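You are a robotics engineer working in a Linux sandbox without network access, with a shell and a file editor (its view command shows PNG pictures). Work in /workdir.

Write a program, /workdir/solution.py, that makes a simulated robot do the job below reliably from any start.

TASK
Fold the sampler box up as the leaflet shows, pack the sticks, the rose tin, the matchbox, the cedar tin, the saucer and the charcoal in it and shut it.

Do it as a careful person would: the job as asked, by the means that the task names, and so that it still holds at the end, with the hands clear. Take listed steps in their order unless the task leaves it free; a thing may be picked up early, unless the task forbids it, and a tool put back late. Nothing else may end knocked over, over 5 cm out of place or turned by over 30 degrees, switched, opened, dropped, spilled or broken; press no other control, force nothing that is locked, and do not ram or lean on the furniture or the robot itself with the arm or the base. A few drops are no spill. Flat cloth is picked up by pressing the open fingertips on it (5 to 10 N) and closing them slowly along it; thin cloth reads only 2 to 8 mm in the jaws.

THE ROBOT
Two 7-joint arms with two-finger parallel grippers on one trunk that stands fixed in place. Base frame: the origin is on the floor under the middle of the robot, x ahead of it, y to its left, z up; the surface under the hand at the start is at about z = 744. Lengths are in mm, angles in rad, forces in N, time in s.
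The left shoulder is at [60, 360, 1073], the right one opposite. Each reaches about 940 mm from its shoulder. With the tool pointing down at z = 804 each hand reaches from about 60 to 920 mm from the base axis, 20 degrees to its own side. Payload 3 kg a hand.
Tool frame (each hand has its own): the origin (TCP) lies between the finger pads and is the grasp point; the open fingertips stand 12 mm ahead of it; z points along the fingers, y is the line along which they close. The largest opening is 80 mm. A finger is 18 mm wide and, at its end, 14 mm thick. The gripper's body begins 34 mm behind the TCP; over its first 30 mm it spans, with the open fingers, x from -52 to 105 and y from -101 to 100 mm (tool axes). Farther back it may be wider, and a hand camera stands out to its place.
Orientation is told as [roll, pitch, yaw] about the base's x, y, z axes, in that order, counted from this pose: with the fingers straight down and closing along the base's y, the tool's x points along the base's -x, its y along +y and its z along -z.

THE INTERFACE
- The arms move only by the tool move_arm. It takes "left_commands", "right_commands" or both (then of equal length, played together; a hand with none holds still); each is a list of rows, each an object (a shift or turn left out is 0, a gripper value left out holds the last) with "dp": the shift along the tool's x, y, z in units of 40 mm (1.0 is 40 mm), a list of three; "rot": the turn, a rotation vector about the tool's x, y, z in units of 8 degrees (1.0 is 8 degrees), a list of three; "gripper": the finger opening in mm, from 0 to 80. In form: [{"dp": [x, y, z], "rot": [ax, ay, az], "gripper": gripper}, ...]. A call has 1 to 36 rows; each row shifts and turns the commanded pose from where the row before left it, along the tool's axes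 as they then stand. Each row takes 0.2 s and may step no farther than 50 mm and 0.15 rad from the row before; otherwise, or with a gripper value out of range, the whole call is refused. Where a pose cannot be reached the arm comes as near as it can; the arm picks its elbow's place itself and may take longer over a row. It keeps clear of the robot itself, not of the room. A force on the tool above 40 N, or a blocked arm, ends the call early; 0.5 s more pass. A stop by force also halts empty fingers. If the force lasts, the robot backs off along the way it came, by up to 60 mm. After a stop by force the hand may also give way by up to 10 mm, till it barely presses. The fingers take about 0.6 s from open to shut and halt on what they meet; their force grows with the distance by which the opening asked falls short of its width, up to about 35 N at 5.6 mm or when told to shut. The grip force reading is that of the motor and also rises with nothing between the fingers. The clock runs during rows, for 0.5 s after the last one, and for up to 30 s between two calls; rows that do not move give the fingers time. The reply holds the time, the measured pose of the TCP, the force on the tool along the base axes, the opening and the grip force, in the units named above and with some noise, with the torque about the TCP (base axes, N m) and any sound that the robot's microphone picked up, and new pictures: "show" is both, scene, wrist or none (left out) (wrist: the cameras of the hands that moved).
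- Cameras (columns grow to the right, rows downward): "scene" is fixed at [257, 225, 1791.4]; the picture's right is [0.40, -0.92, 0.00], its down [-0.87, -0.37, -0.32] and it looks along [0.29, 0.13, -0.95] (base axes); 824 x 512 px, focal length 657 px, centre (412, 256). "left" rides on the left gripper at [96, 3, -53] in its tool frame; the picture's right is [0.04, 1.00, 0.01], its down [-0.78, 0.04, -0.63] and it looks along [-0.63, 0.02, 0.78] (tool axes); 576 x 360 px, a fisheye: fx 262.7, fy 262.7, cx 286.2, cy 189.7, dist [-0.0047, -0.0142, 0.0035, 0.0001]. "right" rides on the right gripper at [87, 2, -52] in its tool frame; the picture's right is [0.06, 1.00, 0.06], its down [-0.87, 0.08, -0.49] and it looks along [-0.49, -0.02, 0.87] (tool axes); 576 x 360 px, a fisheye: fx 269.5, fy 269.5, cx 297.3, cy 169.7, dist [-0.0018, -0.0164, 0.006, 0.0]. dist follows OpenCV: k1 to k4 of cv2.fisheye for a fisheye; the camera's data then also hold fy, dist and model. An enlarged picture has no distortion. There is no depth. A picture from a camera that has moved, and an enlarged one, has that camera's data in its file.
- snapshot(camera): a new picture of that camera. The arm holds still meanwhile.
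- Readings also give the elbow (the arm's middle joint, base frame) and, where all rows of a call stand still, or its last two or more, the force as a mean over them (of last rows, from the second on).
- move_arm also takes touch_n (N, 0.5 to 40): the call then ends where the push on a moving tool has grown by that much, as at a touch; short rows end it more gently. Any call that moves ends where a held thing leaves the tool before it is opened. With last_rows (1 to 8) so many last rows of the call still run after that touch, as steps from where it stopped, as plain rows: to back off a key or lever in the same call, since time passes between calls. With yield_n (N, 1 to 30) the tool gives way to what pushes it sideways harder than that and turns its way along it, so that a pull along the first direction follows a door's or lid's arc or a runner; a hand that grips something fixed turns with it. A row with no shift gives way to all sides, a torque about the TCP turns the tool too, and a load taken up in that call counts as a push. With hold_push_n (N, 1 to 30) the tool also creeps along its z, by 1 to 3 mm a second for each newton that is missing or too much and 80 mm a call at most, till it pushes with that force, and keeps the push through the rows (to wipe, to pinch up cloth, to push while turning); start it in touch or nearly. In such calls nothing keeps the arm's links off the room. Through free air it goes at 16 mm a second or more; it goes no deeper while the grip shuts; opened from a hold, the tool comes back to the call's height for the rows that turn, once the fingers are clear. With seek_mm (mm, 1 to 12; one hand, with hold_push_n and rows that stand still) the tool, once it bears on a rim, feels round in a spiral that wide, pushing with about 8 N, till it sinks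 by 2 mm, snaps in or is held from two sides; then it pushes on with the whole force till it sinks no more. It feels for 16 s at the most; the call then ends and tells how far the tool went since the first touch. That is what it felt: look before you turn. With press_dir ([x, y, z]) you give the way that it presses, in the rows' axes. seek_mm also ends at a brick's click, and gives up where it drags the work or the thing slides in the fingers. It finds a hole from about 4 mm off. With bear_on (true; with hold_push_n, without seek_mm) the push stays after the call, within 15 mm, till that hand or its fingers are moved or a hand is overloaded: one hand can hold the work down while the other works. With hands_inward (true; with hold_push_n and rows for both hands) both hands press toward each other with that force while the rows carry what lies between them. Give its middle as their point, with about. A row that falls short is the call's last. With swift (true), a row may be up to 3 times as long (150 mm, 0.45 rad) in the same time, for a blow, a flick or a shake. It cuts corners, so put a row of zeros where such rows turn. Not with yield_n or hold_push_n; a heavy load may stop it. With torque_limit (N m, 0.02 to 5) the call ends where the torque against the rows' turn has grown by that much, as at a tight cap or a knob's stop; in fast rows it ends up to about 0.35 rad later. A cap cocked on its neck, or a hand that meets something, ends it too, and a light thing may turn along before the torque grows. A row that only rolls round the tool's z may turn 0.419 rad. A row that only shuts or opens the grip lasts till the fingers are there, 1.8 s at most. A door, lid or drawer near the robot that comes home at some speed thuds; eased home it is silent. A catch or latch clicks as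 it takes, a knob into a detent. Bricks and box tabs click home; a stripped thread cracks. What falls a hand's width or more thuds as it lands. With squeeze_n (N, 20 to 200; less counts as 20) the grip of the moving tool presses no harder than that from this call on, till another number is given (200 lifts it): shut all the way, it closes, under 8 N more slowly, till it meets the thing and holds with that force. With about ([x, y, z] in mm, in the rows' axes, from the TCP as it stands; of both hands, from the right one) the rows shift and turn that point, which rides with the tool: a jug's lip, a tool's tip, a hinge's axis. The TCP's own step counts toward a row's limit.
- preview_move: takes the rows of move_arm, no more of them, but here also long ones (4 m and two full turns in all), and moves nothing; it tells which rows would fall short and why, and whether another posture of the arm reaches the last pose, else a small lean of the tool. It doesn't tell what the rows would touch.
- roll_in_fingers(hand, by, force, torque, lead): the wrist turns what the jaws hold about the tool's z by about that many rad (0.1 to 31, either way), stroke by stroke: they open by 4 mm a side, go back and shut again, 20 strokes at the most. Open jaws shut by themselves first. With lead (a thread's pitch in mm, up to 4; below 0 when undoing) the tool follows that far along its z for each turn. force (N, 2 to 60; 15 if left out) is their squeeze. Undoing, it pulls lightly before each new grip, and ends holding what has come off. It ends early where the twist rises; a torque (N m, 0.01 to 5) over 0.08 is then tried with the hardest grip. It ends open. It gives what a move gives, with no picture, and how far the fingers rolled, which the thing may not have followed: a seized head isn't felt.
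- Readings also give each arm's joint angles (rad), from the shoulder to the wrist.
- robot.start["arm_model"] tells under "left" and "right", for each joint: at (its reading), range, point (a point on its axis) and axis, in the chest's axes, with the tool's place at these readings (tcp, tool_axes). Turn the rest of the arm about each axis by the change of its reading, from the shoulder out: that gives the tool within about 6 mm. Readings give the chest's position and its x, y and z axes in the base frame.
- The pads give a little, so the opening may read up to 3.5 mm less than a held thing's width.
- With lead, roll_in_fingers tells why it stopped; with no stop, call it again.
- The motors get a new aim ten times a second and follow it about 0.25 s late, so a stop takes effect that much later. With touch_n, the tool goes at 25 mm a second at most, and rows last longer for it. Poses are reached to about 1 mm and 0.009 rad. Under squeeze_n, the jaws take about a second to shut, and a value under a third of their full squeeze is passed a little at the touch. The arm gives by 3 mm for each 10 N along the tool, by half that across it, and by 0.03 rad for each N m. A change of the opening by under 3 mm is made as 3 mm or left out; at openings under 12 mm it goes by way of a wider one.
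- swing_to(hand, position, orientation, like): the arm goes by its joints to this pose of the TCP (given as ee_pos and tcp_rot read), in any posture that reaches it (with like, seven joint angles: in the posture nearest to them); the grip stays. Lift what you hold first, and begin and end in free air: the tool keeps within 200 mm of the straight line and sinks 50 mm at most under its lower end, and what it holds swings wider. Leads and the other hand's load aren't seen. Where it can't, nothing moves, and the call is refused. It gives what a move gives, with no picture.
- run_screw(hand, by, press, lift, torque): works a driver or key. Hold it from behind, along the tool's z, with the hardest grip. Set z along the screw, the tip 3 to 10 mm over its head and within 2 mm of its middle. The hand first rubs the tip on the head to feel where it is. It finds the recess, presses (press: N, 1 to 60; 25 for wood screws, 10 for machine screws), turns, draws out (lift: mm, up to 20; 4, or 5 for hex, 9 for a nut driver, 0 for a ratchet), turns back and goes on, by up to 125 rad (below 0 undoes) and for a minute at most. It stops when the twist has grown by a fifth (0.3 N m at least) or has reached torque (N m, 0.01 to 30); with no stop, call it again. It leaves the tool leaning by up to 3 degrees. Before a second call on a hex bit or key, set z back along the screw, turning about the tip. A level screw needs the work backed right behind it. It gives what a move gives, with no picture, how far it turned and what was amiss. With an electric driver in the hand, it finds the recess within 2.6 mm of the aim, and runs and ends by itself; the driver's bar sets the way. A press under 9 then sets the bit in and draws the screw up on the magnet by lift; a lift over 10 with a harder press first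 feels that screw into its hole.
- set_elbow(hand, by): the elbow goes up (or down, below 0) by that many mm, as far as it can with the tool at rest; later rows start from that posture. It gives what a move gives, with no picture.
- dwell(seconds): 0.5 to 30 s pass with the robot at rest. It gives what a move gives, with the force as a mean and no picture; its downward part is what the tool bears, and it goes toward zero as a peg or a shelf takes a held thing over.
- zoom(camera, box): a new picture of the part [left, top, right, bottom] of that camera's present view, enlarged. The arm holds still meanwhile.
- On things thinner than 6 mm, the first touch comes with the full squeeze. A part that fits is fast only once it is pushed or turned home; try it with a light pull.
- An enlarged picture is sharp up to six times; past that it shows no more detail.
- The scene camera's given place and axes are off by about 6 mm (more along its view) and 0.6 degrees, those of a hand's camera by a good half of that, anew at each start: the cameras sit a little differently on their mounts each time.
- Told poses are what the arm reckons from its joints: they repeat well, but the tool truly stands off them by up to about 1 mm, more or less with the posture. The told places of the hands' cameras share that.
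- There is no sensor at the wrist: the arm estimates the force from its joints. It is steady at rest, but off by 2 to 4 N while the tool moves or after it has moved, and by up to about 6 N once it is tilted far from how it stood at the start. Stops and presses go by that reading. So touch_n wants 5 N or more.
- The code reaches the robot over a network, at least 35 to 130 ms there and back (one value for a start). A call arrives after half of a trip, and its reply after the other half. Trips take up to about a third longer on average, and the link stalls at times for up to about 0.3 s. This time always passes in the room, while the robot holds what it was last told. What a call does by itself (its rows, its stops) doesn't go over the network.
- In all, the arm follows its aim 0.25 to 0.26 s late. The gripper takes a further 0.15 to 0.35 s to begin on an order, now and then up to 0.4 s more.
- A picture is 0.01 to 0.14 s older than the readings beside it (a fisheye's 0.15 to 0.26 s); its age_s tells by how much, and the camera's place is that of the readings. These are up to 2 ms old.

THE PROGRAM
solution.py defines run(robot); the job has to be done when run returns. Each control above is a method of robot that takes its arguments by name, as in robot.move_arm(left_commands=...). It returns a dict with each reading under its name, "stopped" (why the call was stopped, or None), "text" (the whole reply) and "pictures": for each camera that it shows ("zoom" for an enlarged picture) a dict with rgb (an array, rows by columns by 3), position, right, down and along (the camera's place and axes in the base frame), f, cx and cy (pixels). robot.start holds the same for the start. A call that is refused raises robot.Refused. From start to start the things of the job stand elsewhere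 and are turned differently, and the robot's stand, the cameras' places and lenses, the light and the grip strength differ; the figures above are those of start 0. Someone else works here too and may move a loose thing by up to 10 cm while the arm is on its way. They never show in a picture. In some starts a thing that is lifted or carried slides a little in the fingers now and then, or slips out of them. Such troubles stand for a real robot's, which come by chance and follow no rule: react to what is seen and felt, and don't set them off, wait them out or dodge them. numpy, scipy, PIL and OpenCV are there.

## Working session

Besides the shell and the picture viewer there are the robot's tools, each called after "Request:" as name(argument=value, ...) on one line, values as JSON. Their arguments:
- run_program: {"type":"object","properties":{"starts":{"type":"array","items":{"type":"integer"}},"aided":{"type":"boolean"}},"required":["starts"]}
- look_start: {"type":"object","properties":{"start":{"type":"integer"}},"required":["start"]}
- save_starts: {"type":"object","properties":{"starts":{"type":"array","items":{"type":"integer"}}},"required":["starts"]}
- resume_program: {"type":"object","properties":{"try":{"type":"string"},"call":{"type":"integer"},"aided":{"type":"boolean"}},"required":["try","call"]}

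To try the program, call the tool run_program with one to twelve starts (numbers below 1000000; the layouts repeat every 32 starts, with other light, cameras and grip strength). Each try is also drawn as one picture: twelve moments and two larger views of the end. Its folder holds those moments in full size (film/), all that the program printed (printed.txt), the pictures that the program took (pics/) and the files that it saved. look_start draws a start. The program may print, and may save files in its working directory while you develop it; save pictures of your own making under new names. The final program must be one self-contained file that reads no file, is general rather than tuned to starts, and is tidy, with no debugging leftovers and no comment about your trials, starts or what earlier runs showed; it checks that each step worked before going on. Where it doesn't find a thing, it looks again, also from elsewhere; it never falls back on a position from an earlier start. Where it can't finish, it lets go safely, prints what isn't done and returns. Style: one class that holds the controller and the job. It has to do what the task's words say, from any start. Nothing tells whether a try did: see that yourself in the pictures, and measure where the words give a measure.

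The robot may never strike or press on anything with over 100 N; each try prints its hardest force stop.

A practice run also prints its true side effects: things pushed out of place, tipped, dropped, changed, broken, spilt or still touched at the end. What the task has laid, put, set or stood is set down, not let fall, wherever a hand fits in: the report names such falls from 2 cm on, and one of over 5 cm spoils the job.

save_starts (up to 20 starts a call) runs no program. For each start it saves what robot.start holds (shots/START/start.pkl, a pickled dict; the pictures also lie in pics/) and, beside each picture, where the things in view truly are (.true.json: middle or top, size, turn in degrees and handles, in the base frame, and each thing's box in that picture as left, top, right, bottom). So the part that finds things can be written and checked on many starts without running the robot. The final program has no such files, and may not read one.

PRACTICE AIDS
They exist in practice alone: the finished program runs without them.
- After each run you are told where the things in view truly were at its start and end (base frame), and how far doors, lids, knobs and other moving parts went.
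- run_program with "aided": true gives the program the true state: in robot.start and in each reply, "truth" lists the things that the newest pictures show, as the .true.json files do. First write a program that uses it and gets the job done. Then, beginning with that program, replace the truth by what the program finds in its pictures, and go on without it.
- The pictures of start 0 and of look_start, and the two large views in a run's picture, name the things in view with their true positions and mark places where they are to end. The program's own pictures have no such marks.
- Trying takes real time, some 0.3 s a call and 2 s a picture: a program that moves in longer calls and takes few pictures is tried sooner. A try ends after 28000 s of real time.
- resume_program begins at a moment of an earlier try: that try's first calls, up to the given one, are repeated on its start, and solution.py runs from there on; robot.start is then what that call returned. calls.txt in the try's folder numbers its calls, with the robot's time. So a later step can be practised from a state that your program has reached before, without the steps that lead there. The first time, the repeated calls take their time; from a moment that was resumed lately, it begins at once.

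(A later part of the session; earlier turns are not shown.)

```bash
cd /workdir; cat src/e_job.py
```

```text
# ---------------------------------------------------------------------------------------------
# The job
# ---------------------------------------------------------------------------------------------

# Ways of the fingers round an ear. The longer a crease is held, the less it springs back.
BACK_EAR_WAY = [(121, 123), (70, 119), (52, 105), (45, 82), (52, 68), *[(62, 59)] * 8, (45, 82), (45, 120)]
FRONT_EAR_WAY = [(121, 123), (70, 119), (52, 105), (45, 82), (52, 68), *[(60, 59)] * 3, (45, 82), (45, 120)]
LEANING_EAR_WAY = [(136, 122), (86, 118), (61, 100), (59, 78), (61, 100), (76, 135)]
SWING_HEIGHT = 160                      # a swinging hand may sink by 50 mm and must still clear the box


class Setback(Exception):
    """A move or a step did not go as it should."""


class BoxJob:
    """Moves the two arms, keeps track of the box and the things, and does the job."""

    def __init__(self, robot):
        self.robot = robot
        self.reading = robot.start
        self.arms = {hand: arm_of(robot.start, hand) for hand in HANDS}
        self.aim = {hand: self.measured(hand) for hand in HANDS}
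        self.jaws = {hand: 80.0 for hand in HANDS}
        self.errors = {name: np.zeros(6) for name in (*HANDS, 'scene')}
        self.palettes = {name: [vec(0, 0.03), vec(0.12, 0.28)] for name in self.errors}
        self.holds = dict.fromkeys(HANDS)       # per hand: what it holds, and the TCP's height and the opening as it took it
        self.box = None
        self.loose = [name for name in HINGES if name != 'wall top']        # the hinges that are measured
        self.edge = None                        # a point on the table's edge, and the yaw across the table
        self.leaflet = None                     # its right end, along that edge
        self.station = None                     # the box's place of work, along that edge
        self.leeway = 0                         # how much farther to the right there is room for it
        self.clicks = 0                         # how many tabs have been heard to go home
        self.things = {}                        # those still to be packed, where they were last seen
        self.astray = {}                        # those to be looked for where they left the hand
        self.packed = {}                        # those in their places, in the box frame

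    # ----- Moving -----------------------------------------------------------------------------

    def measured(self, hand):
        axes = Rotation.from_euler('xyz', self.reading[hand + '_tcp_rot']).as_matrix() @ DOWN
        return vec(*self.reading[hand + '_ee_pos']), axes

    def joints(self, hand):
        return vec(*self.reading[hand + '_joint angles'])

    def opening(self, hand):
        return self.reading[hand + '_grip_width']

    def force(self, hand):
        return vec(*self.reading[hand + '_wrist_force'])

    def to_base(self, point):
        return vec(self.box['x'], self.box['y'], self.box['z']) + rz(self.box['yaw']) @ vec(*point)

    def to_box(self, point):
        return rz(-self.box['yaw']) @ (point - self.to_base((0, 0, 0)))

    def pose(self, point, turned, at=(0, 0, TIP), grip=None):
        """The pose that puts the tool's point `at` on a point of the box frame.

        `turned` is the turn, in the box's axes, from fingers down and closing along Y.
        """
        axes = rz(self.box['yaw']) @ turned @ DOWN
        return self.to_base(point) - axes @ vec(*at), axes, grip

    def move(self, left=(), right=(), stride=40, twist=8, hold=0, **options):
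        """Leads one hand or both through their poses, in rows of at most `stride` and `twist`."""
        ways = {hand: way for hand, way in zip(HANDS, (left, right)) if way}
        tracks = {hand: [(*self.aim[hand], self.jaws[hand])] for hand in ways}
        for goals in zip(*ways.values()):
            count = max(steps_between(tracks[hand][-1], goal, stride, twist) for hand, goal in zip(ways, goals))
            for hand, goal in zip(ways, goals):
                last = tracks[hand][-1]
                widen = 0 if goal[2] is None else goal[2] - last[2]
                tracks[hand] += [(*between(last, goal, k / count), last[2] + widen * k / count)
                                 for k in range(1, count + 1)]
        moving = [hand for hand, track in tracks.items() if any((row[0] != track[0][0]).any() for row in track)]
        if 'right' in moving:
            self.keep_off_wall(tracks['right'])
        for track in tracks.values():
            track += track[-1:] * hold
        while len(track) > 1:
            rows = {}
            for hand, track in tracks.items():
                rows[hand + '_commands'] = [
                    dict(dp=(a[1].T @ (b[0] - a[0]) / 40).tolist(), rot=(np.degrees(rotvec(a[1].T @ b[1])) / 8).tolist(),
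                         gripper=float(np.clip(b[2], 0, 80))) for a, b in zip(track, track[1:37])]
                del track[:len(rows[hand + '_commands'])]
                self.aim[hand], self.jaws[hand] = track[0][:2], track[0][2]
            self.reading = self.robot.move_arm(**rows, **options)
            self.clicks += self.reading['text'].count('click')
            stopped = self.reading['stopped']
            short = [hand for hand in moving if self.fell_short(hand)]
            for hand in HANDS if stopped else short:
                self.aim[hand] = self.measured(hand)
            if stopped and 'left the tool' in stopped:
                if any(self.holds[hand] and self.opening(hand) < 1.2 or self.carries(hand) for hand in ways):
                    raise Setback('something slipped out of the fingers')
                return self.move(**{hand: way[-1:] for hand, way in ways.items()},
                                 stride=stride, twist=twist, hold=hold, **options)
            if stopped and 'touch_n' in options:
                break
            if stopped or short:
                raise Setback(stopped or f'the {short[0]} hand fell short')
        return self.reading

    def keep_off_wall(self, poses):
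        """Raises the right elbow first, where following the poses would swing it out to the wall."""
        arm = self.arms['right']
        for _ in range(4):
            postures = [self.joints('right')[None]]
            for pose in poses[2::3] + poses[-1:]:
                postures.append(solve(arm, postures[-1], pose, 3)[0])
            room = off_wall(arm, balls(arm, np.vstack(postures)), 3)
            if room.min() > min(0, room[0] - 0.05):
                return
            self.reading = self.robot.set_elbow(hand='right', by=20)
        raise Setback('the right elbow would meet the wall')

    def carries(self, hand):
        return bool(self.holds[hand]) and self.holds[hand][0] in THINGS

    def fell_short(self, hand):
        miss = np.linalg.norm(self.measured(hand)[0] - self.aim[hand][0])
        return hand + ' hand out of reach' in self.reading['text'] or miss > 4 + np.linalg.norm(self.force(hand)) / 2

    def go(self, hand, *poses, **options):
        return self.move(**{hand: poses}, **options)

    def shifted(self, hand, shift):
        """The hand's aim, shifted along the box's axes."""
        return self.aim[hand][0] + rz(self.box['yaw']) @ vec(*shift), self.aim[hand][1], None

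    def grip(self, hand, opening, hold=2, **options):
        self.jaws[hand] = opening
        self.go(hand, self.shifted(hand, (0, 0, 0)), hold=hold, **options)
        return self.opening(hand)

    def touch(self, hand, pose, force=8, stride=4):
        """Goes toward the pose, slowly; tells whether the hand met something on the way."""
        return bool(self.go(hand, pose, stride=stride, touch_n=force)['stopped'])

    def close_on(self, hand, name, width, most=None, squeeze=200):
        before = self.jaws[hand]
        found = self.grip(hand, 0, squeeze_n=squeeze)
        if not max(width - 5, width / 2) < found < (most or 1.1 * width + 2.5):
            self.release(hand, before - found)
            raise Setback(f'the {name} is not between the fingers')
        self.holds[hand] = name, self.measured(hand)[0][2], found

    def pinch(self, hand, name, width, pose, *later):
        """Takes a wall of the box between the fingers, unless they hold it already."""
        if self.holds[hand]:
            return
        self.travel(hand, backed(pose, 45), pose, *later)
        self.go(hand, backed(pose, 35, width + 24), hold=1)
        if self.touch(hand, pose, 12, 5):
            raise Setback(f'the fingers struck the {name}')
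        self.close_on(hand, name, width)

    def release(self, hand, widen=25):
        if self.carries(hand):
            self.lose(self.holds[hand][0], self.measured(hand)[0])
        self.holds[hand] = None
        self.grip(hand, min(self.opening(hand) + widen, 80), hold=1, squeeze_n=200)

    def travel(self, hand, *poses, beside=None, height=SWING_HEIGHT):
        """Brings the hand above the first pose, in a posture from which it can follow them all.

        `beside` is a pose that the other hand is to take meanwhile.
        """
        lifted = raised(self.aim[hand], max(self.box['z'] + height - self.aim[hand][0][2], 0))
        if np.linalg.norm(self.in_open(lifted)[0] - self.aim[hand][0]) > 5:
            self.go(hand, lifted, self.in_open(lifted))
        route = self.route(poses, height)
        for posture, _ in self.postures(hand, route, beside)[:12]:
            try:
                self.reading = self.robot.swing_to(
                    hand=hand, position=route[0][0].tolist(), like=posture.tolist(),
                    orientation=Rotation.from_matrix(route[0][1] @ DOWN).as_euler('xyz').tolist())
            except self.robot.Refused:
                continue
            self.aim[hand] = route[0][:2]
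            if self.reading['stopped'] or self.fell_short(hand):
                self.aim[hand] = self.measured(hand)
                raise Setback(f'the {hand} arm was stopped on its way')
            if np.linalg.norm(route[1][0] - route[0][0]) > 1:
                self.go(hand, route[1])
            return
        raise Setback(f'the {hand} arm has no posture for the next move')

    def postures(self, hand, route, beside=None):
        other = balls(self.arms[OTHER[hand]], self.joints(OTHER[hand])[None], beside)
        return good_postures(self.arms[hand], self.joints(hand), route, other)

    def route(self, poses, height=SWING_HEIGHT):
        above = raised(poses[0], max(self.box['z'] + height - poses[0][0][2], 0))
        return [self.in_open(above), above, *poses]

    def in_open(self, pose):
        """The nearest pose at that height where the hand may turn without meeting the leaflet or a wall."""
        if self.leaflet is None:
            return raised(pose, 0)
        depth, along, height = self.on_table(pose[0])
        depth = min(depth, LEAFLET_FOOT - 115 + LEAFLET_SLOPE * height, TABLE_DEPTH - 140)
        return self.table_point(depth, max(along, self.leaflet - TABLE_END + 140), height), pose[1], None

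    def walls(self, margin=6):
        """The wall behind the table, the wall at its right end, and the leaflet."""
        walls = [[(-1, 0, 0, -TABLE_DEPTH)], [(0, 1, 0, self.leaflet - TABLE_END)],
                 [(-0.84, 0, 0.84 * LEAFLET_SLOPE, -0.84 * LEAFLET_FOOT), (0, -1, 0, -self.leaflet), (0, 0, 1, 270)]]
        return [placed(wall + vec(0, 0, 0, margin), self.edge[0], rz(self.edge[1])) for wall in walls]

    def ease(self, hand, poses):
        """How comfortably the arm can follow the poses, clear of the walls: 1 is ample, 0 is not at all."""
        room = least_gap(np.vstack([pose[0] + BODY_POINTS @ pose[1].T for pose in poses]), self.walls())
        return min(self.reach_ease(hand, poses), room / 15) if room > 0 else 0

    def reach_ease(self, hand, poses):
        if min(spare_reach(self.arms[hand], pose) for pose in poses) < 5:
            return 0
        postures = good_postures(self.arms[hand], self.joints(hand), self.route(poses))
        return max((worst for _, worst in postures[:3]), default=0)

    def park(self, hand):
        place = vec(380, 540 if hand == 'left' else -300, self.box['z'] + 250)
        wall = self.arms[hand]['wall']
        pose = self.within_reach(hand, (place + wall[:3] * max(0, 200 + wall[3] - wall[:3] @ place), DOWN, None))
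        if np.linalg.norm(self.aim[hand][0] - pose[0]) > 10:
            self.travel(hand, pose)

    def within_reach(self, hand, pose):
        """A pose in free air, brought nearer to the shoulder or farther from it as need be."""
        away = (pose[0] - self.arms[hand]['point'][0]) * (1, 1, 0)
        poses = [(pose[0] + shift * away / np.linalg.norm(away), *pose[1:]) for shift in sorted(range(-500, 300, 5), key=abs)]
        return next((pose for pose in poses if 30 < spare_reach(self.arms[hand], pose) < 395), pose)

    def lean_to_reach(self, hand, pose_at, leans):
        """The smallest of the leans that brings pose_at(lean) in easy reach, or else nearest to it."""
        return min(leans, key=lambda lean: (max(abs(spare_reach(self.arms[hand], pose_at(lean)) - 207), 193), abs(lean)))

    # ----- Looking ----------------------------------------------------------------------------

    def hands_now(self):
        return [solid for hand in HANDS for solid in hand_solids(self.measured(hand), self.opening(hand))]

    def contents(self):
        return [dict(thing, foot=self.to_base(thing['foot']), yaw=thing['yaw'] + self.box['yaw']) for thing in self.packed.values()]

    def view(self, name, picture=None):
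        """A picture, with what is needed to fit the box to it."""
        picture = picture or self.robot.snapshot(camera=name)['pictures'][name]
        blockers = self.hands_now() + [thing_solid(thing, 3) for thing in self.contents() if self.box['back wall'] < 60]
        palette = palette_of(corrected(picture, self.errors[name]), self.box, blockers, self.palettes[name])
        if self.leaflet is None or np.allclose(palette, self.palettes[name], atol=0.35 * math.dist(*self.palettes[name])):
            self.palettes[name] = palette
        return dict(picture, name=name, blockers=blockers, palette=self.palettes[name],
                    materials=materials(picture['rgb'], self.palettes[name]),
                    brightness=picture['rgb'][..., 1:].mean(2, dtype=np.float32))

    def look(self, *hands, expect=None, widely=False):
        """Measures the box anew. `expect` holds guesses for the hinges that have just been moved.

        Returns the share of the box's edges that are seen where they should be.
        """
        def fitted(hinges, trials, doubt):
            slack = dict(x=8, y=8, yaw=4, **{name: 15 if name in hinges else 2 for name in self.loose})
            box = search_box(self.cameras(views), self.box, trials, 0.12 if widely else 0.5)
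            box, _, share = fit_box(views, box, slack, self.errors)
            return share - doubt, share, box

        self.box.update(expect or {})
        views = [self.view(hand) for hand in hands]
        moved = [name for name in self.loose if name in (expect or {})]
        fits = [fitted(moved, [], 0)]
        if moved:
            fits.append(fitted(moved, hinge_trials(moved), 0.02))
        if widely or best_of(*fits)[0] < 0.4:
            fits.append(fitted(self.loose, place_trials(self.loose), 0 if widely else 0.15))
        _, share, self.box = best_of(*fits)
        return share

    def cameras(self, views):
        return [corrected(view, self.errors[view['name']]) for view in views]

    def require(self, name, low, high=180):
        if not low <= self.box[name] <= high:
            raise Setback(f'the {name} stands at {self.box[name]:.0f} degrees')

    def review(self):
        """Looks at the whole box from above, without counting on what was known of it."""
        for shift in (0, 60, -60):
            known, before = self.box, self.to_base((0, 0, 0))
            for hand, y, yaw in (('left', 230, -90), ('right', -110, 90)):
                self.travel(hand, self.within_reach(hand, self.pose((-20, y + shift, 270), rz(yaw))), height=270)
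            self.move(*[[raised(self.aim[hand], 0, 80)] for hand in HANDS], hold=1)
            if self.look(*HANDS, widely=True) < 0.4:
                self.box = known
            elif np.linalg.norm(self.to_box(before)) < 30:
                return
        raise Setback('the box is not seen well enough')

    def on_table(self, points):
        """Points of the base frame as depth behind the table's edge, way along it to the left, and height."""
        return (points - self.edge[0]) @ rz(self.edge[1])

    def table_point(self, depth, along, height=0):
        return self.edge[0] + rz(self.edge[1]) @ vec(depth, along, height)

    def from_edge(self, point=(0, 0, 0)):
        """How far a point of the box frame lies behind the table's edge."""
        return self.on_table(self.to_base(point))[0]

    def locate_blank(self):
        for shift in (150, 150, -300):
            pictures = {name: self.robot.snapshot(camera=name)['pictures'][name] for name in self.errors}
            score, self.box = best_of(*[find_blank(picture, 742) for picture in pictures.values()])
            if score > 0.33:
                views = [self.view(name, pictures[name]) for name in HANDS]
                self.box = fit_box(views, self.box, dict(x=30, y=30, z=6, yaw=3), self.errors, reaches=(45, 30, 20, 12, 8))[0]
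                return
            self.go('left', (self.aim['left'][0] + vec(0, shift, 0), self.aim['left'][1], None), hold=1)
        raise Setback('the blank is nowhere to be seen')

    def survey(self):
        """Finds the blank, the table's height and edge, and how the hands' cameras really sit."""
        self.locate_blank()
        views = []
        for x, yaw, height in ((-70, 0, 150), (0, 90, 180), (10, 180, 150), (0, 90, 100)):
            for hand, y, sign in (('left', 200, -1), ('right', -130, 1)):
                self.travel(hand, self.within_reach(hand, self.pose((x, y, height), rz(sign * yaw))), height=100)
            self.reading = self.robot.dwell(seconds=0.5)
            views += [self.view(hand) for hand in HANDS]
        cameras = dict.fromkeys(HANDS, vec(4, 4, 4, 0.5, 0.5, 0.5))
        self.box = fit_box(views, self.box, dict(x=10, y=10, z=8, yaw=2), self.errors, cameras, (25, 14, 8, 4, 2))[0]
        self.go('left', self.pose((30, 200, 14), rz(-90), grip=0))
        if not self.touch('left', self.pose((30, 200, -8), rz(-90)), 7, 0.8):
            raise Setback('the table is not felt where it is seen')
        self.box['z'] = self.measured('left')[0][2] - TIP - CARD
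        self.go('left', self.pose((30, 200, 100), rz(-90)))
        self.box, self.errors, share = fit_box(views, self.box, dict(x=5, y=5, yaw=1), self.errors, cameras)
        support, *self.edge = find_table_edge(self.cameras(views[2:6]), self.box)
        if share < 0.5 or support < 20:
            raise Setback('the blank or the edge of the table is not seen well enough')
        self.leaflet = find_leaflet(self.cameras(views), self.edge)
        self.arms['right']['wall'], = self.walls()[1]
        self.station = self.on_table(self.to_base((0, 0, 0)))[1]
        self.station += self.toward_middle(50)

    def toward_middle(self, most):
        """A shift along the table's edge that brings the place of work nearer to the middle between the arms."""
        return -float(np.clip(self.table_point(95, self.station)[1] - 100, 0, most))
```

```bash
cd /workdir; cat src/f_fold.py
```

```text
    # ----- Folding ----------------------------------------------------------------------------

    def near_hold(self, angle, pitch=0, rise=0):
        """The right hand on the near side, which stands at `angle`; pitch lifts the lid's end."""
        foot = vec(0, -191, 0)
        point = vec(-86.5 - 40 * cos(angle), -20, 1.5 + 40 * sin(angle))
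        return self.pose(foot + rx(pitch) @ (point - foot) + vec(0, 0, rise),
                         rx(pitch) @ ry(angle - 90) @ rz(90), (0, 0, 0))

    def far_hold(self, angle=90, pitch=0, rise=0):
        """The left hand on the far side; a pitch below zero lifts the front end."""
        foot = vec(0, 86.5, 0)
        point = vec(86.5 + 40 * cos(angle), 65, 1.5 + 40 * sin(angle))
        return self.pose(foot + rx(pitch) @ (point - foot) + vec(0, 0, rise),
                         rx(pitch) @ ry(90 - angle) @ rx(-12) @ rz(-90), (0, 0, 0))

    def front_hold(self, pitch=0, rise=0):
        """The right hand on the finished front wall; pitch lifts the lid's end."""
        foot = vec(0, -88, 0)
        return self.pose(foot + rx(pitch) @ (vec(0, -83.2, 26) - foot) + vec(0, 0, rise), rx(pitch) @ rz(180))

    def best_place(self, tasks):
        """Where the box should lie for the arms to follow tasks(), a list of hands with their poses."""
        now, best = self.box, (0, None)
        depths = sorted((55, 75, 95, 120, 145, 170, 200), key=lambda depth: abs(depth - 95) + 2 * abs(depth - self.from_edge()))
        for skew, aside, depth in product((0, -8, -16, -24), sorted({0, self.leeway}), depths):
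            x, y, _ = self.table_point(depth, self.station - aside)
            self.box = dict(now, x=x, y=y, yaw=self.edge[1] + skew)
            enough = 0.25 if skew or aside else 0.6
            if best[0] < enough and self.on_table(edges_at(self.box)[0])[:, 0].max() < LEAFLET_FOOT - 15:
                ease = min(self.ease(hand, poses) for hand, poses in tasks())
                best = best_of(best, (ease, self.box))
        self.box = now
        if best[1] is None:
            raise Setback('there is no place for the box that both arms reach')
        return best[1]

    def overhang_place(self):
        """The nearest place, by drawing only, at which the near side stands out over the table's edge."""
        front, rear = self.from_edge((0, -167, 0)), self.from_edge((0, 320, 0))
        share = (167 - 20) / 487
        skew = self.box['yaw'] - self.edge[1]
        for _ in range(3):
            goal = (116 - 9 * abs(math.tan(math.radians(skew)))) * cos(skew)
            if self.from_edge((0, -20, 0)) < goal + 3:
                return None
            if front < goal:
                ends = front, front + (goal - front) / share
            else:
                ends = (goal - share * min(rear, goal)) / (1 - share), min(rear, goal)
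            skew = math.degrees(math.asin((ends[0] - ends[1]) / 487))
        yaw = self.edge[1] + skew
        x, y, _ = self.to_base((0, -167, 0)) + rz(self.edge[1])[:, 0] * (ends[0] - front) + 167 * rz(yaw)[:, 1]
        return dict(x=x, y=y, yaw=yaw)

    def draw_to_edge(self):
        """Draws the blank by its two ends till a finger can get under the near side."""
        def pusher(hand, gap, z, lean):
            if hand == 'left':
                return self.pose((76.5 + gap, 319, z), ry(-lean), (9, 0, TIP), 0)
            return self.pose((84 + gap, -167, z), ry(-lean) @ rz(180), (-9, 0, TIP), 0)

        for _ in range(3):
            goal = self.overhang_place()
            if goal is None:
                return
            lean = {hand: self.lean_to_reach(hand, lambda lean: pusher(hand, 5, 0, lean), range(least, 46))
                    for hand, least in zip(HANDS, (3, 26))}
            for hand in HANDS:
                self.travel(hand, *[pusher(hand, gap, z, lean[hand]) for gap, z in ((5, 60), (5, 0), (-70, 0))])
            for gap, z, stride in ((5, 15, 20), (5, 0.4, 3), (0, 0.4, 3)):
                self.move(*[[pusher(hand, gap, z, lean[hand])] for hand in HANDS], stride=stride)
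            self.box.update(goal)
            self.move(*[[pusher(hand, 0, 0.4, lean[hand])] for hand in HANDS], stride=5, hold=1)
            self.move(*[[pusher(hand, 4, 8, lean[hand]), pusher(hand, 4, 110, lean[hand])] for hand in HANDS], hold=1)
            self.look(*HANDS)
        raise Setback('the blank does not come to the edge of the table')

    def raise_near_side(self):
        """Lifts the near side from below, creases it and takes it in the right hand."""
        def holder(z):
            return self.pose((45, 68, z), rx(-15) @ rz(-90), grip=70)

        def lifter(x, z, lean=20, y=-20):
            return self.pose((x, y, z), ry(-lean) @ rz(90), (0, 30, TIP), 60)

        def over():
            return [lifter(-86.5 - 40 * cos(a) + 2.5 * sin(a), 1.5 + 38 * sin(a) + 2.5 * cos(a)) for a in (88, 105, 118, 130)]

        if self.box['near side'] > 55:
            return
        self.draw_to_edge()
        arc = [lifter(-79.2 - 49 * cos(a), -9 + 49 * sin(a) - a / 10) for a in (0, 8, 16, 24, 32, 40, 50, 60, 70)]
        self.travel('left', holder(70), holder(-4), beside=over()[-1])
        self.go('left', holder(12), stride=25)
        self.travel('right', lifter(-142, 60, y=-90), lifter(-142, 10), lifter(-142, -9), arc[-1], over()[-1], self.near_hold(66))
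        self.go('right', lifter(-142, 10), stride=25)
        self.move([holder(-5)], [lifter(-142, -9)], stride=1.5, hold=1)
        self.go('right', *arc, stride=8, hold=1)
        self.look(*HANDS, expect={'near side': 65})
        self.require('near side', 45)
        self.go('right', *over(), stride=6, hold=1)
        self.look(*HANDS, expect={'near side': 128})
        self.require('near side', 112)
        self.go('right', self.near_hold(68), stride=10)
        self.close_on('right', 'near side', CARD)
        self.go('left', holder(30), self.pose((60, 200, 130), rx(-15) @ rz(-90)))

    def raise_far_side(self):
        """Tilts the far side off the table, hooks it up, creases it and takes it in the left hand."""
        def hook(x, z, lean):
            return self.pose((x, 50, z), ry(lean) @ rx(-8) @ rz(-90), (0, 40, TIP), 80)

        def over():
            return [hook(86.5 + 40 * cos(a) - 2.5 * sin(a), 1.5 + 40 * sin(a) + 2.5 * cos(a), 10) for a in (105, 118, 130)]

        def stroke():
            return [hook(143, 70, 16), hook(143, 3, 16), hook(114, 16, -9), over()[-1], self.far_hold()]

        if self.box['far side'] > 55:
            return
        self.pinch('right', 'near side', CARD, self.near_hold(self.box['near side']), self.near_hold(76))
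        self.box = self.best_place(lambda: [('left', stroke()), ('right', [self.near_hold(66, 6, 4), self.near_hold(76)])])
        self.go('right', self.near_hold(70, rise=1), self.near_hold(70), stride=8, twist=2, hold=1)
        self.look(*HANDS, expect={'near side': 70})
        self.travel('left', *stroke())
        self.go('right', self.near_hold(66, 6, 4), hold=2)
        x, _, z = self.tilted_point('far side', (135.5, 50, 0), pitch=6, lift=22)
        if z < 12:
            raise Setback('the blank slid in the fingers')
        self.go('left', hook(x + 7, 16, 16), stride=15)
        self.go('left', hook(x + 7, 3, 16), hook(x - 7, 3, 16), stride=4)
        self.move([hook(126, 3, 8), hook(124, 3, 0), hook(120, 10, -5), hook(114, 16, -9)],
                  [self.near_hold(72, 3, 2)] + [self.near_hold(76)] * 3, stride=8)
        self.move([hook(102, 26, 0), hook(86, 32, 10)], [self.near_hold(73), self.near_hold(70)], stride=8, hold=1)
        self.look(*HANDS, expect={'far side': 84})
        self.require('far side', 55)
        self.go('left', *over(), stride=6, hold=1)
        self.look(*HANDS, expect={'far side': 128})
        self.require('far side', 112)
        self.go('left', self.far_hold(85), stride=15)
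        self.close_on('left', 'far side', CARD)
        self.release('right')
        self.go('right', backed(self.aim['right'], 40), self.pose((-60, -130, 110), rz(90)))

    def tilted_point(self, panel, point, **guess):
        """Where a point of the blank is, in the box frame, while the right hand tilts it."""
        slack = dict(x=8, y=8, yaw=4, lift=10, pitch=4, roll=4)
        box = fit_box([self.view(hand) for hand in HANDS], dict(self.box, **guess), slack, self.errors)[0]
        position, axes = panel_frames(box)[panel]
        return self.to_box(position + axes @ point)

    def shift_blank(self, *strokes):
        """Takes the blank by its far side to a place where the right hand can make these strokes."""
        self.pinch('left', 'far side', CARD, self.far_hold(self.box['far side']), self.far_hold())
        self.box = self.best_place(lambda: [('left', [self.far_hold()])] + [('right', stroke()) for stroke in strokes])
        self.go('left', self.far_hold(), self.far_hold(rise=-2), stride=8, twist=3, hold=1)
        self.look(*HANDS, expect={'near side': 62, 'far side': 90})

    def ear_stroke(self, hand, sign, way=BACK_EAR_WAY, height=20):
        """Poses with which the shut fingers push an ear round; the way is given for the far back ear."""
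        end = 1 if hand == 'left' else -1

        def pusher(x, y, z):
            def leaning(lean):
                return self.pose((sign * x + 20 * sin(lean), end * y, z), ry(-lean) @ rx(-15 * end) @ rz(-90 * end), grip=0)
            return leaning(self.lean_to_reach(hand, leaning, range(-15 if hand == 'left' else 0, 16)))

        return [pusher(*way[0], 80), *[pusher(x, y, height) for x, y in way], pusher(*way[-1], 80)]

    def sweep_ear(self, hand, stroke):
        self.travel(hand, *stroke)
        self.go(hand, raised(stroke[0], -15, 0), hold=2)
        self.go(hand, stroke[1], stride=8)
        self.go(hand, *stroke[2:], stride=12, hold=1)

    def fold_front_ears(self):
        """Turns both front ears in; the near one less, as its side still leans out."""
        def near():
            return self.ear_stroke('right', -1, LEANING_EAR_WAY, 28)

        def far():
            return self.ear_stroke('right', 1, FRONT_EAR_WAY)

        for name, stroke, least, rest in (('near front ear', near, 42, 62), ('far front ear', far, 70, 82)):
            if self.box[name] < least:
                self.shift_blank(stroke)
                self.sweep_ear('right', stroke())
                self.look(*HANDS, expect={name: rest})
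                self.require(name, least)

    def roll_front_wall(self):
        """Raises the front wall and rolls the inner wall over both ears, leaving the jaws astride it."""
        def lifter(y, z):
            return self.pose((20, y, z), rx(15) @ rz(90), (-9, 0, TIP), 10)

        def roller(x, y, z, lean):
            return self.pose((x, y, z), ry(-lean) @ rz(90), (-9, -40, TIP), 80)

        def turner(yaw, lean):
            return self.pose((0, -62, 35), rz(yaw - 90) @ ry(lean) @ rz(90), (0, -47, TIP))

        def fork(z, opening):
            return self.pose((0, -66, z), rz(180), (0, -opening / 2, TIP), opening)

        def turning():
            return [turner(yaw, 15) for yaw in range(90, 166, 15)] + [turner(180, 0)]

        def stroke():
            return [lifter(-200, 70), lifter(-200, 6), lifter(-60, 72), roller(-46, -58, 65, 24), roller(-7, -54, 35, 0),
                    *turning(), fork(20, 24)]

        self.shift_blank(stroke)
        self.travel('right', *stroke())
        self.move([self.far_hold(83, pitch=-4.5)], [lifter(-200, 70)])
        self.go('right', lifter(-200, 15), stride=15)
        self.go('right', lifter(-200, 6), lifter(-185, 6), stride=4)
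        self.move([self.far_hold(83, rise=-2)], [lifter(-180, 12)], stride=4)
        self.go('right', *[lifter(*point) for point in ((-176, 25), (-168, 40), (-157, 50), (-135, 64), (-110, 76), (-90, 84))],
                stride=10)
        self.go('left', self.far_hold(rise=-2), hold=1)
        self.look(*HANDS, expect={'front wall': 77, 'wall top': 29, 'inner wall': 7, 'near front ear': 84, 'far front ear': 89})
        self.require('front wall', 55)
        self.go('right', lifter(-75, 82), lifter(-60, 72), stride=10)
        self.jaws['right'] = 80
        self.go('right', roller(-46, -58, 70, 0), roller(-46, -58, 68, 12), roller(-46, -58, 65, 24), stride=10)
        self.go('right', roller(-10, -58, 65, 22), stride=8)
        self.go('right', roller(-7, -50, 54, 12), roller(-7, -52, 44, 4), roller(-7, -54, 35, 0), stride=4, hold=1)
        self.go('right', *turning(), hold=1)
        self.look(*HANDS, expect={'front wall': 90, 'wall top': 97, 'inner wall': 31, 'near side': 90, 'near front ear': 90})
        self.require('front wall', 78)
        self.release('left')
        self.go('right', *[fork(35, opening) for opening in range(75, 23, -5)], fork(20, 24), stride=3)
        self.go('left', self.far_hold(rise=60), self.within_reach('left', self.pose((20, 170, 120), rx(-12) @ rz(-90))))

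    def lock_front_wall(self):
        """Squeezes the doubled wall together and presses it down, so that its tabs click into their slots.

        The tabs scrape over the floor, which takes several squeezes.
        """
        def astride(z, y=-83, grip=None):
            return self.pose((0, y, z), rz(180), grip=grip)

        def squeeze():
            for _ in range(8):
                if self.grip('right', 0, hold=0) < 10.5:
                    return
                self.grip('right', self.opening('right') + 8, hold=0)
            raise Setback('the inner wall does not go down')

        for force, stride in ((33, 0.8), (38, 1.2), (38, 2.5)):
            self.go('right', astride(18, -81), stride=3)
            squeeze()
            self.look(*HANDS, expect={'wall top': 71, 'inner wall': 108})
            self.grip('right', 15, hold=0)
            self.go('right', astride(12), stride=3)
            squeeze()
            self.touch('right', astride(-14), force - 2, stride)
            self.grip('right', 13, hold=0)
            if self.clicks < 2:
                self.touch('right', astride(-18), force, stride)
            self.go('right', astride(14), astride(14, grip=30 if self.clicks >= 2 else 15), stride=3, hold=2)
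            if self.clicks >= 2:
                break
        else:
            raise Setback('the tabs do not take')
        self.loose = [name for name in HINGES if name not in LOCKED]
        self.go('right', astride(80), hold=1)
        self.look(*HANDS, expect=dict.fromkeys(LOCKED, 90))
        self.leeway = 90 + self.toward_middle(90)
        self.station += self.toward_middle(90)

    def fold_back_ears(self):
        for name, sign in (('near back ear', -1), ('far back ear', 1)):
            if self.box[name] < 83:
                self.shift_tray(lambda: [('left', self.ear_stroke('left', sign))])
                self.sweep_ear('left', self.ear_stroke('left', sign))
                self.look('left', expect={name: 90})
                self.require(name, 83)

    def shift_tray(self, tasks):
        """Slides the tray to a place that suits the tasks, and holds it down there."""
        now, hold = self.box, self.front_hold()
        self.box = goal = self.best_place(lambda: tasks() + [('right', [self.front_hold(), self.front_hold(10)])])
        there = self.front_hold(), self.front_hold(10)
        self.box = now
        self.pinch('right', 'front wall', 3 * CARD, hold, *there)
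        self.go('right', hold, stride=3)
        ahead = self.shifted('left', (0, max(self.to_box(vec(goal['x'], goal['y'], 0))[1], 0), 0))
        self.box = goal
        self.move([ahead], [self.front_hold()], stride=10, twist=2)
        self.go('right', self.front_hold(rise=-5), stride=3, hold=1)
        self.look(*HANDS)

    def raise_back_wall(self):
        """Stands the back wall and the lid up to crease them, then lays the lid back on the table."""
        def lifter(y, z, lean=35):
            return self.pose((0, y, z), rx(-lean) @ rz(-90), (-9, 0, -6), 0)

        def on_arc(angle):
            return lifter(86.5 + 250 * cos(angle), 1.5 + 250 * sin(angle))

        def stroke():
            return [lifter(365, 120), lifter(365, 62), on_arc(45), on_arc(92), lifter(74, 246, 48), lifter(101, 70, 44), lifter(330, 120),
                    self.pose((0, 330, 0), rz(-90)), self.pose((0, 147, 0), rz(-90))]

        self.shift_tray(lambda: [('left', stroke())])
        self.travel('left', *stroke())
        self.go('right', self.front_hold(10))
        self.go('left', lifter(365, 62), lifter(328, 62), stride=10)
        self.move([on_arc(16)], [self.front_hold(rise=-2)], twist=3.5)
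        self.go('left', *[on_arc(angle) for angle in (25, 35, 45, 55, 65, 75, 85, 92)], stride=25)
        self.go('left', lifter(74, 246, 48), lifter(88, 170, 48), lifter(101, 70, 44), stride=15, hold=1)
        self.look(*HANDS, expect={'back wall': 88, 'lid': 14})
        self.require('back wall', 70)
        self.go('left', lifter(200, 90, 44), lifter(320, 130), self.pose((0, 300, 250), rz(-90)), stride=25)
        self.go('left', self.within_reach('left', self.pose((-30, 200, 270), rz(-20), grip=80)), hold=2)
        self.look(*HANDS, expect={'back wall': 36, 'lid': 12})

    def lay_lid_flat(self):
        def presser(share, along=195):
            wall, lid = share * self.box['back wall'], share * (self.box['back wall'] + self.box['lid'])
            point = (0, 86.5 + 49 * cos(wall) + along * cos(lid), 3 + 49 * sin(wall) + along * sin(lid))
            return self.pose(point, rz(-90), (9, 0, TIP), 60)

        arc = [presser(share) for share in np.linspace(1.15, 0.04, 10)]
        self.travel('left', *arc, presser(0, 10), height=250)
        self.go('left', *arc, stride=15)
        self.go('left', presser(0), stride=3, hold=1)
        self.go('left', *arc[:2:-1], hold=1)
        self.look(*HANDS, expect={'back wall': 15, 'lid': -3})
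        self.go('left', self.pose((0, 160, 120), rx(-10) @ rz(-90)), self.pose((0, 145, 25), rx(-10) @ rz(-90)), stride=25)
        self.go('left', self.pose((0, 147, 0), rx(-10) @ rz(-90)), stride=3, hold=2)
        self.go('left', self.pose((0, 240, 130), rz(-90)), hold=1)
        self.look('left', expect={'back wall': 4, 'lid': 3})

    def stand_up(self, name, right_over):
        """Hooks a wing or the flap up with one finger while the other holds the lid down.

        Creased right over, it springs back to upright; else it is left leaning outward.
        """
        _, hinge, outward, _ = PANELS[name]
        hinge, outward = vec(hinge[0], hinge[1] or 228, 0), vec(*outward, 0)
        yaw = 0 if name == 'flap' else -90
        sign = round(outward @ rz(yaw)[:, 1])

        def fork(out, z, lean, opening=80, finger=-1):
            return self.pose(hinge + out * outward + vec(0, 0, z), turn(np.cross((0, 0, 1), outward), lean) @ rz(yaw),
                             (0, finger * sign * opening / 2, TIP), opening)

        def stroke():
            return [fork(-40, 110, 0), fork(-24, 100, 14), fork(-24, 70, 18), fork(-52, 35, 18), fork(-55, 3, -25, 36), fork(-25, 0, 3, 36, 1),
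                    fork(8, 35, 0, 36, 1), fork(-10, 120, 0, 36, 1)]

        self.shift_tray(lambda: [('left', stroke())])
        self.travel('left', *stroke())
        position, axes = panel_frames(self.box)['lid']
        height = self.to_box(position + axes @ (hinge + 40 * outward))[2]
        self.move([fork(-24, 100, 14)], [self.front_hold(float(np.clip(8 - height / 6, 0, 8)))], hold=1)
        self.go('left', fork(-24, 70, 18), fork(-24, 35, 18), stride=20)
        self.go('left', fork(-52, 35, 18), stride=6)
        self.go('right', self.front_hold(rise=-8), stride=3)
        self.go('left', fork(-52, 20, 9), fork(-53, 4, 0), fork(-54, -1, -8), stride=4, hold=1)
        closing = ((68, -15), (57, -22), (46, -25), (36, -25)) if right_over else ((68, -13), (56, -19), (48, -23))
        for opening, lean in closing:
            self.go('left', fork(-55 if right_over else -53, -3 - 14 * sin(lean), lean, opening), stride=2, twist=2)
        if right_over:
            self.go('left', fork(-56, 3, -15, 36), fork(-59, 3, -5, 36), stride=3, twist=4)
            self.go('left', fork(-25, -1, 3, 36, 1), stride=1, twist=1.2, hold=2)
            self.go('left', fork(-20, 20, 0, 36, 1), fork(8, 35, 0, 36, 1), fork(8, 70, 0, 36, 1), stroke()[-1], stride=20, hold=1)
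        else:
            self.go('left', fork(-53, 4, -8), fork(-53, 120, 0), stride=20, hold=1)
        self.look('left', expect={name: 90 if right_over else 56, 'back wall': 2, 'lid': 3})
        self.require(name, 84 if right_over else 40)

    def set_for_packing(self):
        self.shift_tray(self.shutting_strokes)
        self.go('right', self.front_hold(), stride=3)
        self.release('right')
        self.go('right', self.front_hold(rise=90), hold=1)
        self.look(*HANDS)
        self.things.clear()
```

```bash
cd /workdir; cat src/h_main.py; ls runs/090_start21 | head -30; ls runs/090_start21/film; cat dev/lg dev/sm; cat dev/hook.py
```

```text
    # ----- The whole job ----------------------------------------------------------------------

    def let_go(self):
        """Sets down what the hands hold and lifts them clear."""
        self.reading = self.robot.dwell(seconds=1)
        for hand in sorted(HANDS, key=lambda hand: (bool(self.holds[hand]), self.force(hand)[2])):
            if self.holds[hand]:
                _, height, width = self.holds[hand]
                if self.aim[hand][0][2] > height + 1 and self.opening(hand) > max(1.2, width - 8):
                    self.touch(hand, raised(self.aim[hand], height - self.aim[hand][0][2]), 7, 2)
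                self.release(hand, 6 if self.carries(hand) else 40)
            if self.box and self.aim[hand][0][2] < self.box['z'] + 200:
                self.go(hand, backed(self.aim[hand], 45), stride=8)

    def attempt(self, name, step, tries=5):
        """Does a step; after a setback it lets go, looks at the box afresh and tries again."""
        for count in range(tries):
            try:
                if count:
                    self.let_go()
                if count and self.leaflet is not None:
                    self.review()
                step()
                return True
            except (Setback, self.robot.Refused) as setback:
                self.report(name, setback)
        return False

    def report(self, name, setback):
        print(f'{name}: {setback}')

    def steps(self):
        return {
            'find the blank': self.survey,
            'clear space': self.clear_space,
            'raise the near side': self.raise_near_side,
            'raise the far side': self.raise_far_side,
            'fold the front ears': self.fold_front_ears,
            'roll the front wall': self.roll_front_wall,
            'lock the front wall': self.lock_front_wall,
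            'fold the back ears': self.fold_back_ears,
            'raise the back wall': self.raise_back_wall,
            'lay the lid flat': self.lay_lid_flat,
            'fold the far wing': partial(self.stand_up, 'far wing', True),
            'fold the near wing': partial(self.stand_up, 'near wing', True),
            'fold the flap': partial(self.stand_up, 'flap', False),
            'set the box ready': self.set_for_packing,
            **{f'pack the {name}': partial(self.pack, name) for name in THINGS},
            'shut the lid': self.shut_lid,
        }

    def work(self):
        steps = self.steps()
        for name in list(steps):
            if not self.attempt(name, steps[name]):
                print('Not done: ' + ', '.join(steps) + '.')
                with suppress(Setback, self.robot.Refused):
                    self.let_go()
                return
            del steps[name]


def run(robot):
    BoxJob(robot).work()
at307.pkl
at329.pkl
at351.pkl
at373.pkl
at395.pkl
at418.pkl
at437.pkl
calls.txt
film
film.png
fit026.jpg
fit045.jpg
fit055.jpg
fit065.jpg
fit068.jpg
fit075.jpg
fit086.jpg
fit089.jpg
fit097.jpg
fit105.jpg
fit108.jpg
fit115.jpg
fit119.jpg
fit129.jpg
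fit136.jpg
fit153.jpg
fit162.jpg
fit173.jpg
fit179.jpg
fit184.jpg
00_0s.png
01_31s.png
02_58s.png
03_96s.png
04_119s.png
05_172s.png
06_216s.png
07_300s.png
08_372s.png
09_516s.png
10_607s.png
11_702s.png
#!/bin/bash
# lg [N last runs] : short logs ; env M=1 shows moves, FROM=step, T=tail lines
cd /workdir; for D in $(ls -d runs/* | tail -${1:-1}); do echo "#### $D"; sed -n "/${FROM:-==}/,\$p" $D/log.txt | ( [ -n "$M" ] && cat || grep -v '^    m' ) | cut -c1-${CUT:-230} | tail -${T:-200}; tail -3 $D/printed.txt | cut -c1-200; done
#!/bin/bash
# sm N : one summary per run (setbacks with the step they came in)
cd /workdir; for D in $(ls -d runs/* | tail -${1:-1}); do echo "## $D $(grep '^==' $D/log.txt | tail -1)"; awk '/^==/{s=$2" "$4} /^!!|leant|struck/{print "  " s, $0}' $D/log.txt | sed 's/; the commanded pose is now the measured one//; s/!! SETBACK//' | cut -c1-${CUT:-200}; done


# ---- dev only ----
import pickle, time, traceback, sys
np.set_printoptions(suppress=True, precision=1, linewidth=200)
STATE=None; STOP=None; MAXFAIL=3
TN={'near side':'left side','far side':'right side','near front ear':'left front ear','far front ear':'right front ear','near back ear':'left back ear','far back ear':'right back ear','near wing':'left lid wing','far wing':'right lid wing','flap':'lid flap'}
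SH={n:''.join(w[0] for w in n.split()).upper() if ' ' in n else n for n in HINGES}; SH['far wing']='FWg'; SH['near wing']='NWg'
f1=lambda v:'['+' '.join('%.1f'%x for x in v)+']'
f0=lambda v:'['+' '.join('%.0f'%x for x in v)+']'
class Counted:
    def __init__(s,robot,n): s._r=robot; s.n=n; s.start=robot.start; s.Refused=robot.Refused; s.truth={}; s.seen=set(); s.take(robot.start); s.log=open('log.txt','w')
    def p(s,*a): print(*a,file=s.log,flush=True)
    def take(s,r):
        for t in r.get('truth') or []: s.truth[t['name']]=t; s.seen.add(t['name'])
    def __getattr__(s,k):
        f=getattr(s._r,k)
        def g(**kw):
            s.n+=1
            pre=s.__dict__.get('last',s.start)
            try: r=f(**kw)
            except s.Refused as e: s.p('  ! refused',k,str(e)[:200]); raise
            s.take(r)
            if 'left_joint angles' in r: s.last=r
            if k=='move_arm' and 'arms' in s.__dict__ and not r['stopped']:
                for h in HANDS:
                    rows=kw.get(h+'_commands')
                    if not rows: continue
                    arm=s.arms[h]; q=vec(*pre[h+'_joint angles'])[None]; p,R=[a[0] for a in forward(arm,q)[:2]]
                    for row in rows:
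                        p=p+R@vec(*row['dp'])*40; R=R@rotation(np.radians(8*vec(*row['rot'])))
                        if any(row['dp']) or any(row['rot']): q=solve(arm,q,(p,R),2)[0]
                    if abs(q[0]-r[h+'_joint angles']).max()>0.12: s.p('  ! DRIFT #%d'%s.n,h[0],pre[h+'_joint angles'],'pred',q[0].round(2).tolist(),'got',r[h+'_joint angles'])
            if k in ('move_arm','swing_to'):
                extra=[l for l in r['text'].split('\n') if not l.startswith(('time','left_','right_','chest','left joints','right joints','stops so far','stopped in'))]
                if extra: s.p('  ! #%d'%s.n,str(extra)[:260])
            return r
        return g
class Dev(BoxJob):
    def p(s,*a): s.robot.p(*a)
    def where(s):
        f=sys._getframe(2)
        while f.f_code.co_name in ('go','grip','move','travel','touch','release','close_on'): f=f.f_back
        return '%s:%d'%(f.f_code.co_name[:14],f.f_lineno-f.f_code.co_firstlineno)
    def hand(s,h):
        p,R=s.measured(h); return '%s%s F%s w%.1f'%(h[0],f0(s.to_box(p+R[:,2]*12)),f0(rz(-s.box['yaw'])@s.force(h)),s.opening(h))
    def move(s,left=(),right=(),**k):
        try: return super().move(left,right,**k)
        finally: s.p('    m #%d'%s.robot.n,s.where(),*[s.hand(h) for h,w in zip(HANDS,(left,right)) if w or np.linalg.norm(s.force(h))>7],'c%.0f'%clearance(*[balls(s.arms[h],s.joints(h)[None]) for h in HANDS])[0])
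    def travel(s,h,*a,**k):
        super().travel(h,*a,**k); s.p('    m #%d travel'%s.robot.n,s.hand(h),f1(s.reading[h+'_joint angles']),f0(s.reading[h+'_elbow']))
    def view(s,name,picture=None):
        v=super().view(name,picture); s.robot.views=getattr(s.robot,'__dict__').get('views',[])+[v]; return v
    def note(s,tag,extra=''):
        T=s.robot.truth; seen=s.robot.seen; o=[]
        if 'sampler box' in seen:
            t=T['sampler box']; o.append('err%s y%.1f'%(f1(s.to_box(vec(*t['centre']))-(0,0,1.5)),t['yaw']-s.box['yaw'])+(' TILT%d'%t['tilt'] if t['tilt'] else ''))
        for n in HINGES:
            k='sampler box '+TN.get(n,n); t=T[k]['now'] if k in seen else None
            shown=s.robot.__dict__.setdefault('shown',{}); old=shown.get(n,(0,0)); cur=(s.box[n],old[1] if t is None else t)
            if max(abs(cur[0]-old[0]),abs(cur[1]-old[1]))>2.5: shown[n]=cur; o.append('%s=%.0f'%(SH[n],s.box[n])+('' if t is not None and abs(t-s.box[n])<1.6 else '?' if t is None else '(%.0f)'%t))
        s.p('  L #%d'%s.robot.n,tag,extra,*o)
        V=s.robot.__dict__.get('views',[]); ims=[]
        for v in V:
            cam=corrected(v,s.errors[v['name']]); im=v['rgb'].copy(); ids,px,nr,kind=expected_edges(cam,s.box,v['blockers']); off=seek_edges(v,px,nr,kind,np.full(len(px),4.))
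            for p,o_ in zip(px,off): cv2.circle(im,tuple(np.int32(p*16).tolist()),14,(0,255,0) if abs(o_)<3 else (0,80,255),-1,shift=4)
            cv2.putText(im,'%d %s'%(s.robot.n,tag),(4,14),0,.5,(255,255,0),1); ims.append(cv2.resize(im,(576,360)))
        if ims: cv2.imwrite('fit%03d.jpg'%s.robot.n,np.hstack(ims[-4:])[:,:,::-1])
        if V: pickle.dump(dict(views=[{k:x for k,x in v.items() if k not in ('materials','brightness')} for v in V],box=s.box,before=getattr(s,'before',None),errors=s.errors,edge=s.edge,truth={k:T[k] for k in seen}),open('look%03d.pkl'%s.robot.n,'wb'))
        s.robot.views=[]; s.robot.seen=set()
    def look(s,*hands,**k):
        s.robot.seen=set(); s.robot.views=[]; b=dict(s.box); s.before=(b,k); r=super().look(*hands,**k)
        s.note(s.where(),'%.2f mv%s'%(r,f0([*(rz(-b['yaw'])@vec(s.box['x']-b['x'],s.box['y']-b['y'],0))[:2],s.box['yaw']-b['yaw']]))); return r
    def terr(s,t):
        T=s.robot.truth.get(t['name'])
        if not T or t['name'] not in s.robot.seen: return t['name'][:3]+'?'
        return t['name'][:3]+f1(rz(-s.box['yaw'])@(vec(*T['centre'])-t['foot']-(0,0,t['size'][2]/2)))+('' if is_round(t) else 'y%.0f'%wrap(T['yaw']-t['yaw'],180))+(' TILT%d'%T['tilt'] if T['tilt'] else '')
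    def keep(s,kind,**k):
        V=s.robot.__dict__.get('views',[])
        if V: pickle.dump(dict(view={a:x for a,x in s.cameras(V[-1:])[0].items() if a not in ('materials','brightness')},box=s.box,truth={a:s.robot.truth[a] for a in s.robot.seen},**k),open('%s%03d.pkl'%(kind,s.robot.n),'wb'))
        s.robot.views=[]; s.robot.seen=set()
    def spot_things(s,names):
        try: super().spot_things(names)
        finally: s.p('  S #%d'%s.robot.n,*[s.terr(s.things[n]) for n in names if n in s.things]); s.keep('spot')
    def look_at(s,h,seen):
        s.robot.seen=set(); t=seen
        try: t=super().look_at(h,seen); return t
        finally: s.p('  A #%d'%s.robot.n,h[0],s.terr(t),'mv%.0f'%np.linalg.norm(t['foot']-seen['foot'])); s.keep('at',seen=seen,thing=t)
    def close_on(s,h,*a,**k):
        super().close_on(h,*a,**k); s.took=s.measured(h)
    def slide_in_hand(s,h,taken):
        s.robot.seen=set(); o=super().slide_in_hand(h,taken); t=taken[1]; p,R=s.measured(h); Q=R@s.took[1].T
        held=dict(t,foot=p+Q@(t['foot']-s.took[0]),yaw=t['yaw']+np.degrees(rotvec(Q)[2]))
        s.p('  H #%d'%s.robot.n,f1(rz(-s.box['yaw'])@o),s.terr(dict(held,foot=held['foot']+o)),'w%.1f'%s.opening(h)); s.keep('held',thing=held,pose=s.measured(h)); return o
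    def report(s,name,e):
        print(name,e); s.p('!! SETBACK',str(e)[:150],[(f.name,f.lineno) for f in traceback.extract_tb(e.__traceback__)[1:] if f.lineno<Counted.take.__code__.co_firstlineno][:4])
        if s.box: s.peek('setback',*HANDS,'scene')
        s.fails=getattr(s,'fails',0)+1
        if s.fails>MAXFAIL: raise RuntimeError('dev stop')
    def pack(s,n):
        super().pack(n); C={t['name']:t for t in s.contents()}; s.p('  P #%d'%s.robot.n,f1(s.packed[n]['foot'][:2]-PLACES[n][0]),*[s.terr(C[k]) for k in (s.packed if len(s.packed)==6 else [n])]); s.keep('packed',things=C)
    def find_astray(s,n):
        s.robot.seen=set(); s.robot.views=[]; d=s.astray[n]; t0=time.time()
        try: super().find_astray(n)
        finally:
            t=s.things.get(n); s.p('  F #%d'%s.robot.n,n,'%.0fs'%(time.time()-t0),*([s.terr(t),f0(s.to_box(t['foot'])),f0(t['size']),t.get('aslant')] if t else ['not found']))
            pickle.dump(dict(views=[{a:x for a,x in c.items() if a not in ('materials','brightness')} for c in s.cameras(s.robot.views)],job={a:b for a,b in s.__dict__.items() if a not in ('robot','reading')},dropped=d,truth={a:s.robot.truth[a] for a in s.robot.seen}),open('astray%03d.pkl'%s.robot.n,'wb')); s.robot.views=[]
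    def survey(s):
        super().survey(); s.note('survey','edge %.0f skew %.1f leaf %.0f'%(s.from_edge(),s.box['yaw']-s.edge[1],s.leaflet)+('(%s)'%f0(s.on_table(vec(*s.robot.truth['box leaflet']['centre']))[:2]-(0,210)) if 'box leaflet' in s.robot.truth else ''))
def run(robot):
    st=pickle.loads(STATE) if STATE else None
    robot=Counted(robot,st['n'] if st else 0); states={}
    if st: job=Dev.__new__(Dev); job.__dict__.update(st['job']); job.robot=robot; job.reading=robot.start; job.arms['right']['wall'],=job.walls()[1]
    else: job=Dev(robot)
    t0=time.time(); robot.arms=job.arms; job.__dict__.setdefault('clicks',0); job.__dict__.setdefault('leeway',0); job.__dict__.setdefault('astray',{})
    if isinstance(job.packed,list): L=job.packed; job.packed={}; [job.check_place(job.things[n],job.things[n]) for n in L]
    job.__dict__.setdefault('loose',[n for n in HINGES if n not in LOCKED])
    try:
        for k,(name,step) in enumerate(job.steps().items()):
            key=name.replace(' the ',' ').replace(' ','_')
            if st and key!=st['next'] and not states: continue
            if k and (states or not st): job.reading=robot.dwell(seconds=0.5)
            states[robot.n]=pickle.dumps(dict(n=robot.n,next=key,job={a:b for a,b in job.__dict__.items() if a not in ('robot','reading')}))
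            robot.p('==',key,'MARK',robot.n,'%.0fs'%(time.time()-t0))
            if key==STOP: break
            if not job.attempt(name,step): raise RuntimeError('gave up')
        else:
            job.reading=robot.dwell(seconds=0.5); robot.p('== END MARK',robot.n,'%.0fs'%(time.time()-t0))
            states[robot.n]=pickle.dumps(dict(n=robot.n,next=None,job={a:b for a,b in job.__dict__.items() if a not in ('robot','reading')}))
    except Exception as e:
        robot.p('!! FAIL',repr(e),[(f.name,f.lineno) for f in traceback.extract_tb(e.__traceback__)[1:]])
        for h in HANDS: robot.p('  ! q',h,job.reading[h+'_joint angles'])
        robot.views=[]; robot.seen=set(); [job.view(n) for n in (*HANDS,'scene')]; job.note('fail')
    finally: pickle.dump(states,open('states.pkl','wb'))
def peek(s,tag,*cams):
    s.robot.seen=set(); s.robot.views=[]; [s.view(c) for c in cams or HANDS]; s.note(tag)
Dev.peek=peek
```

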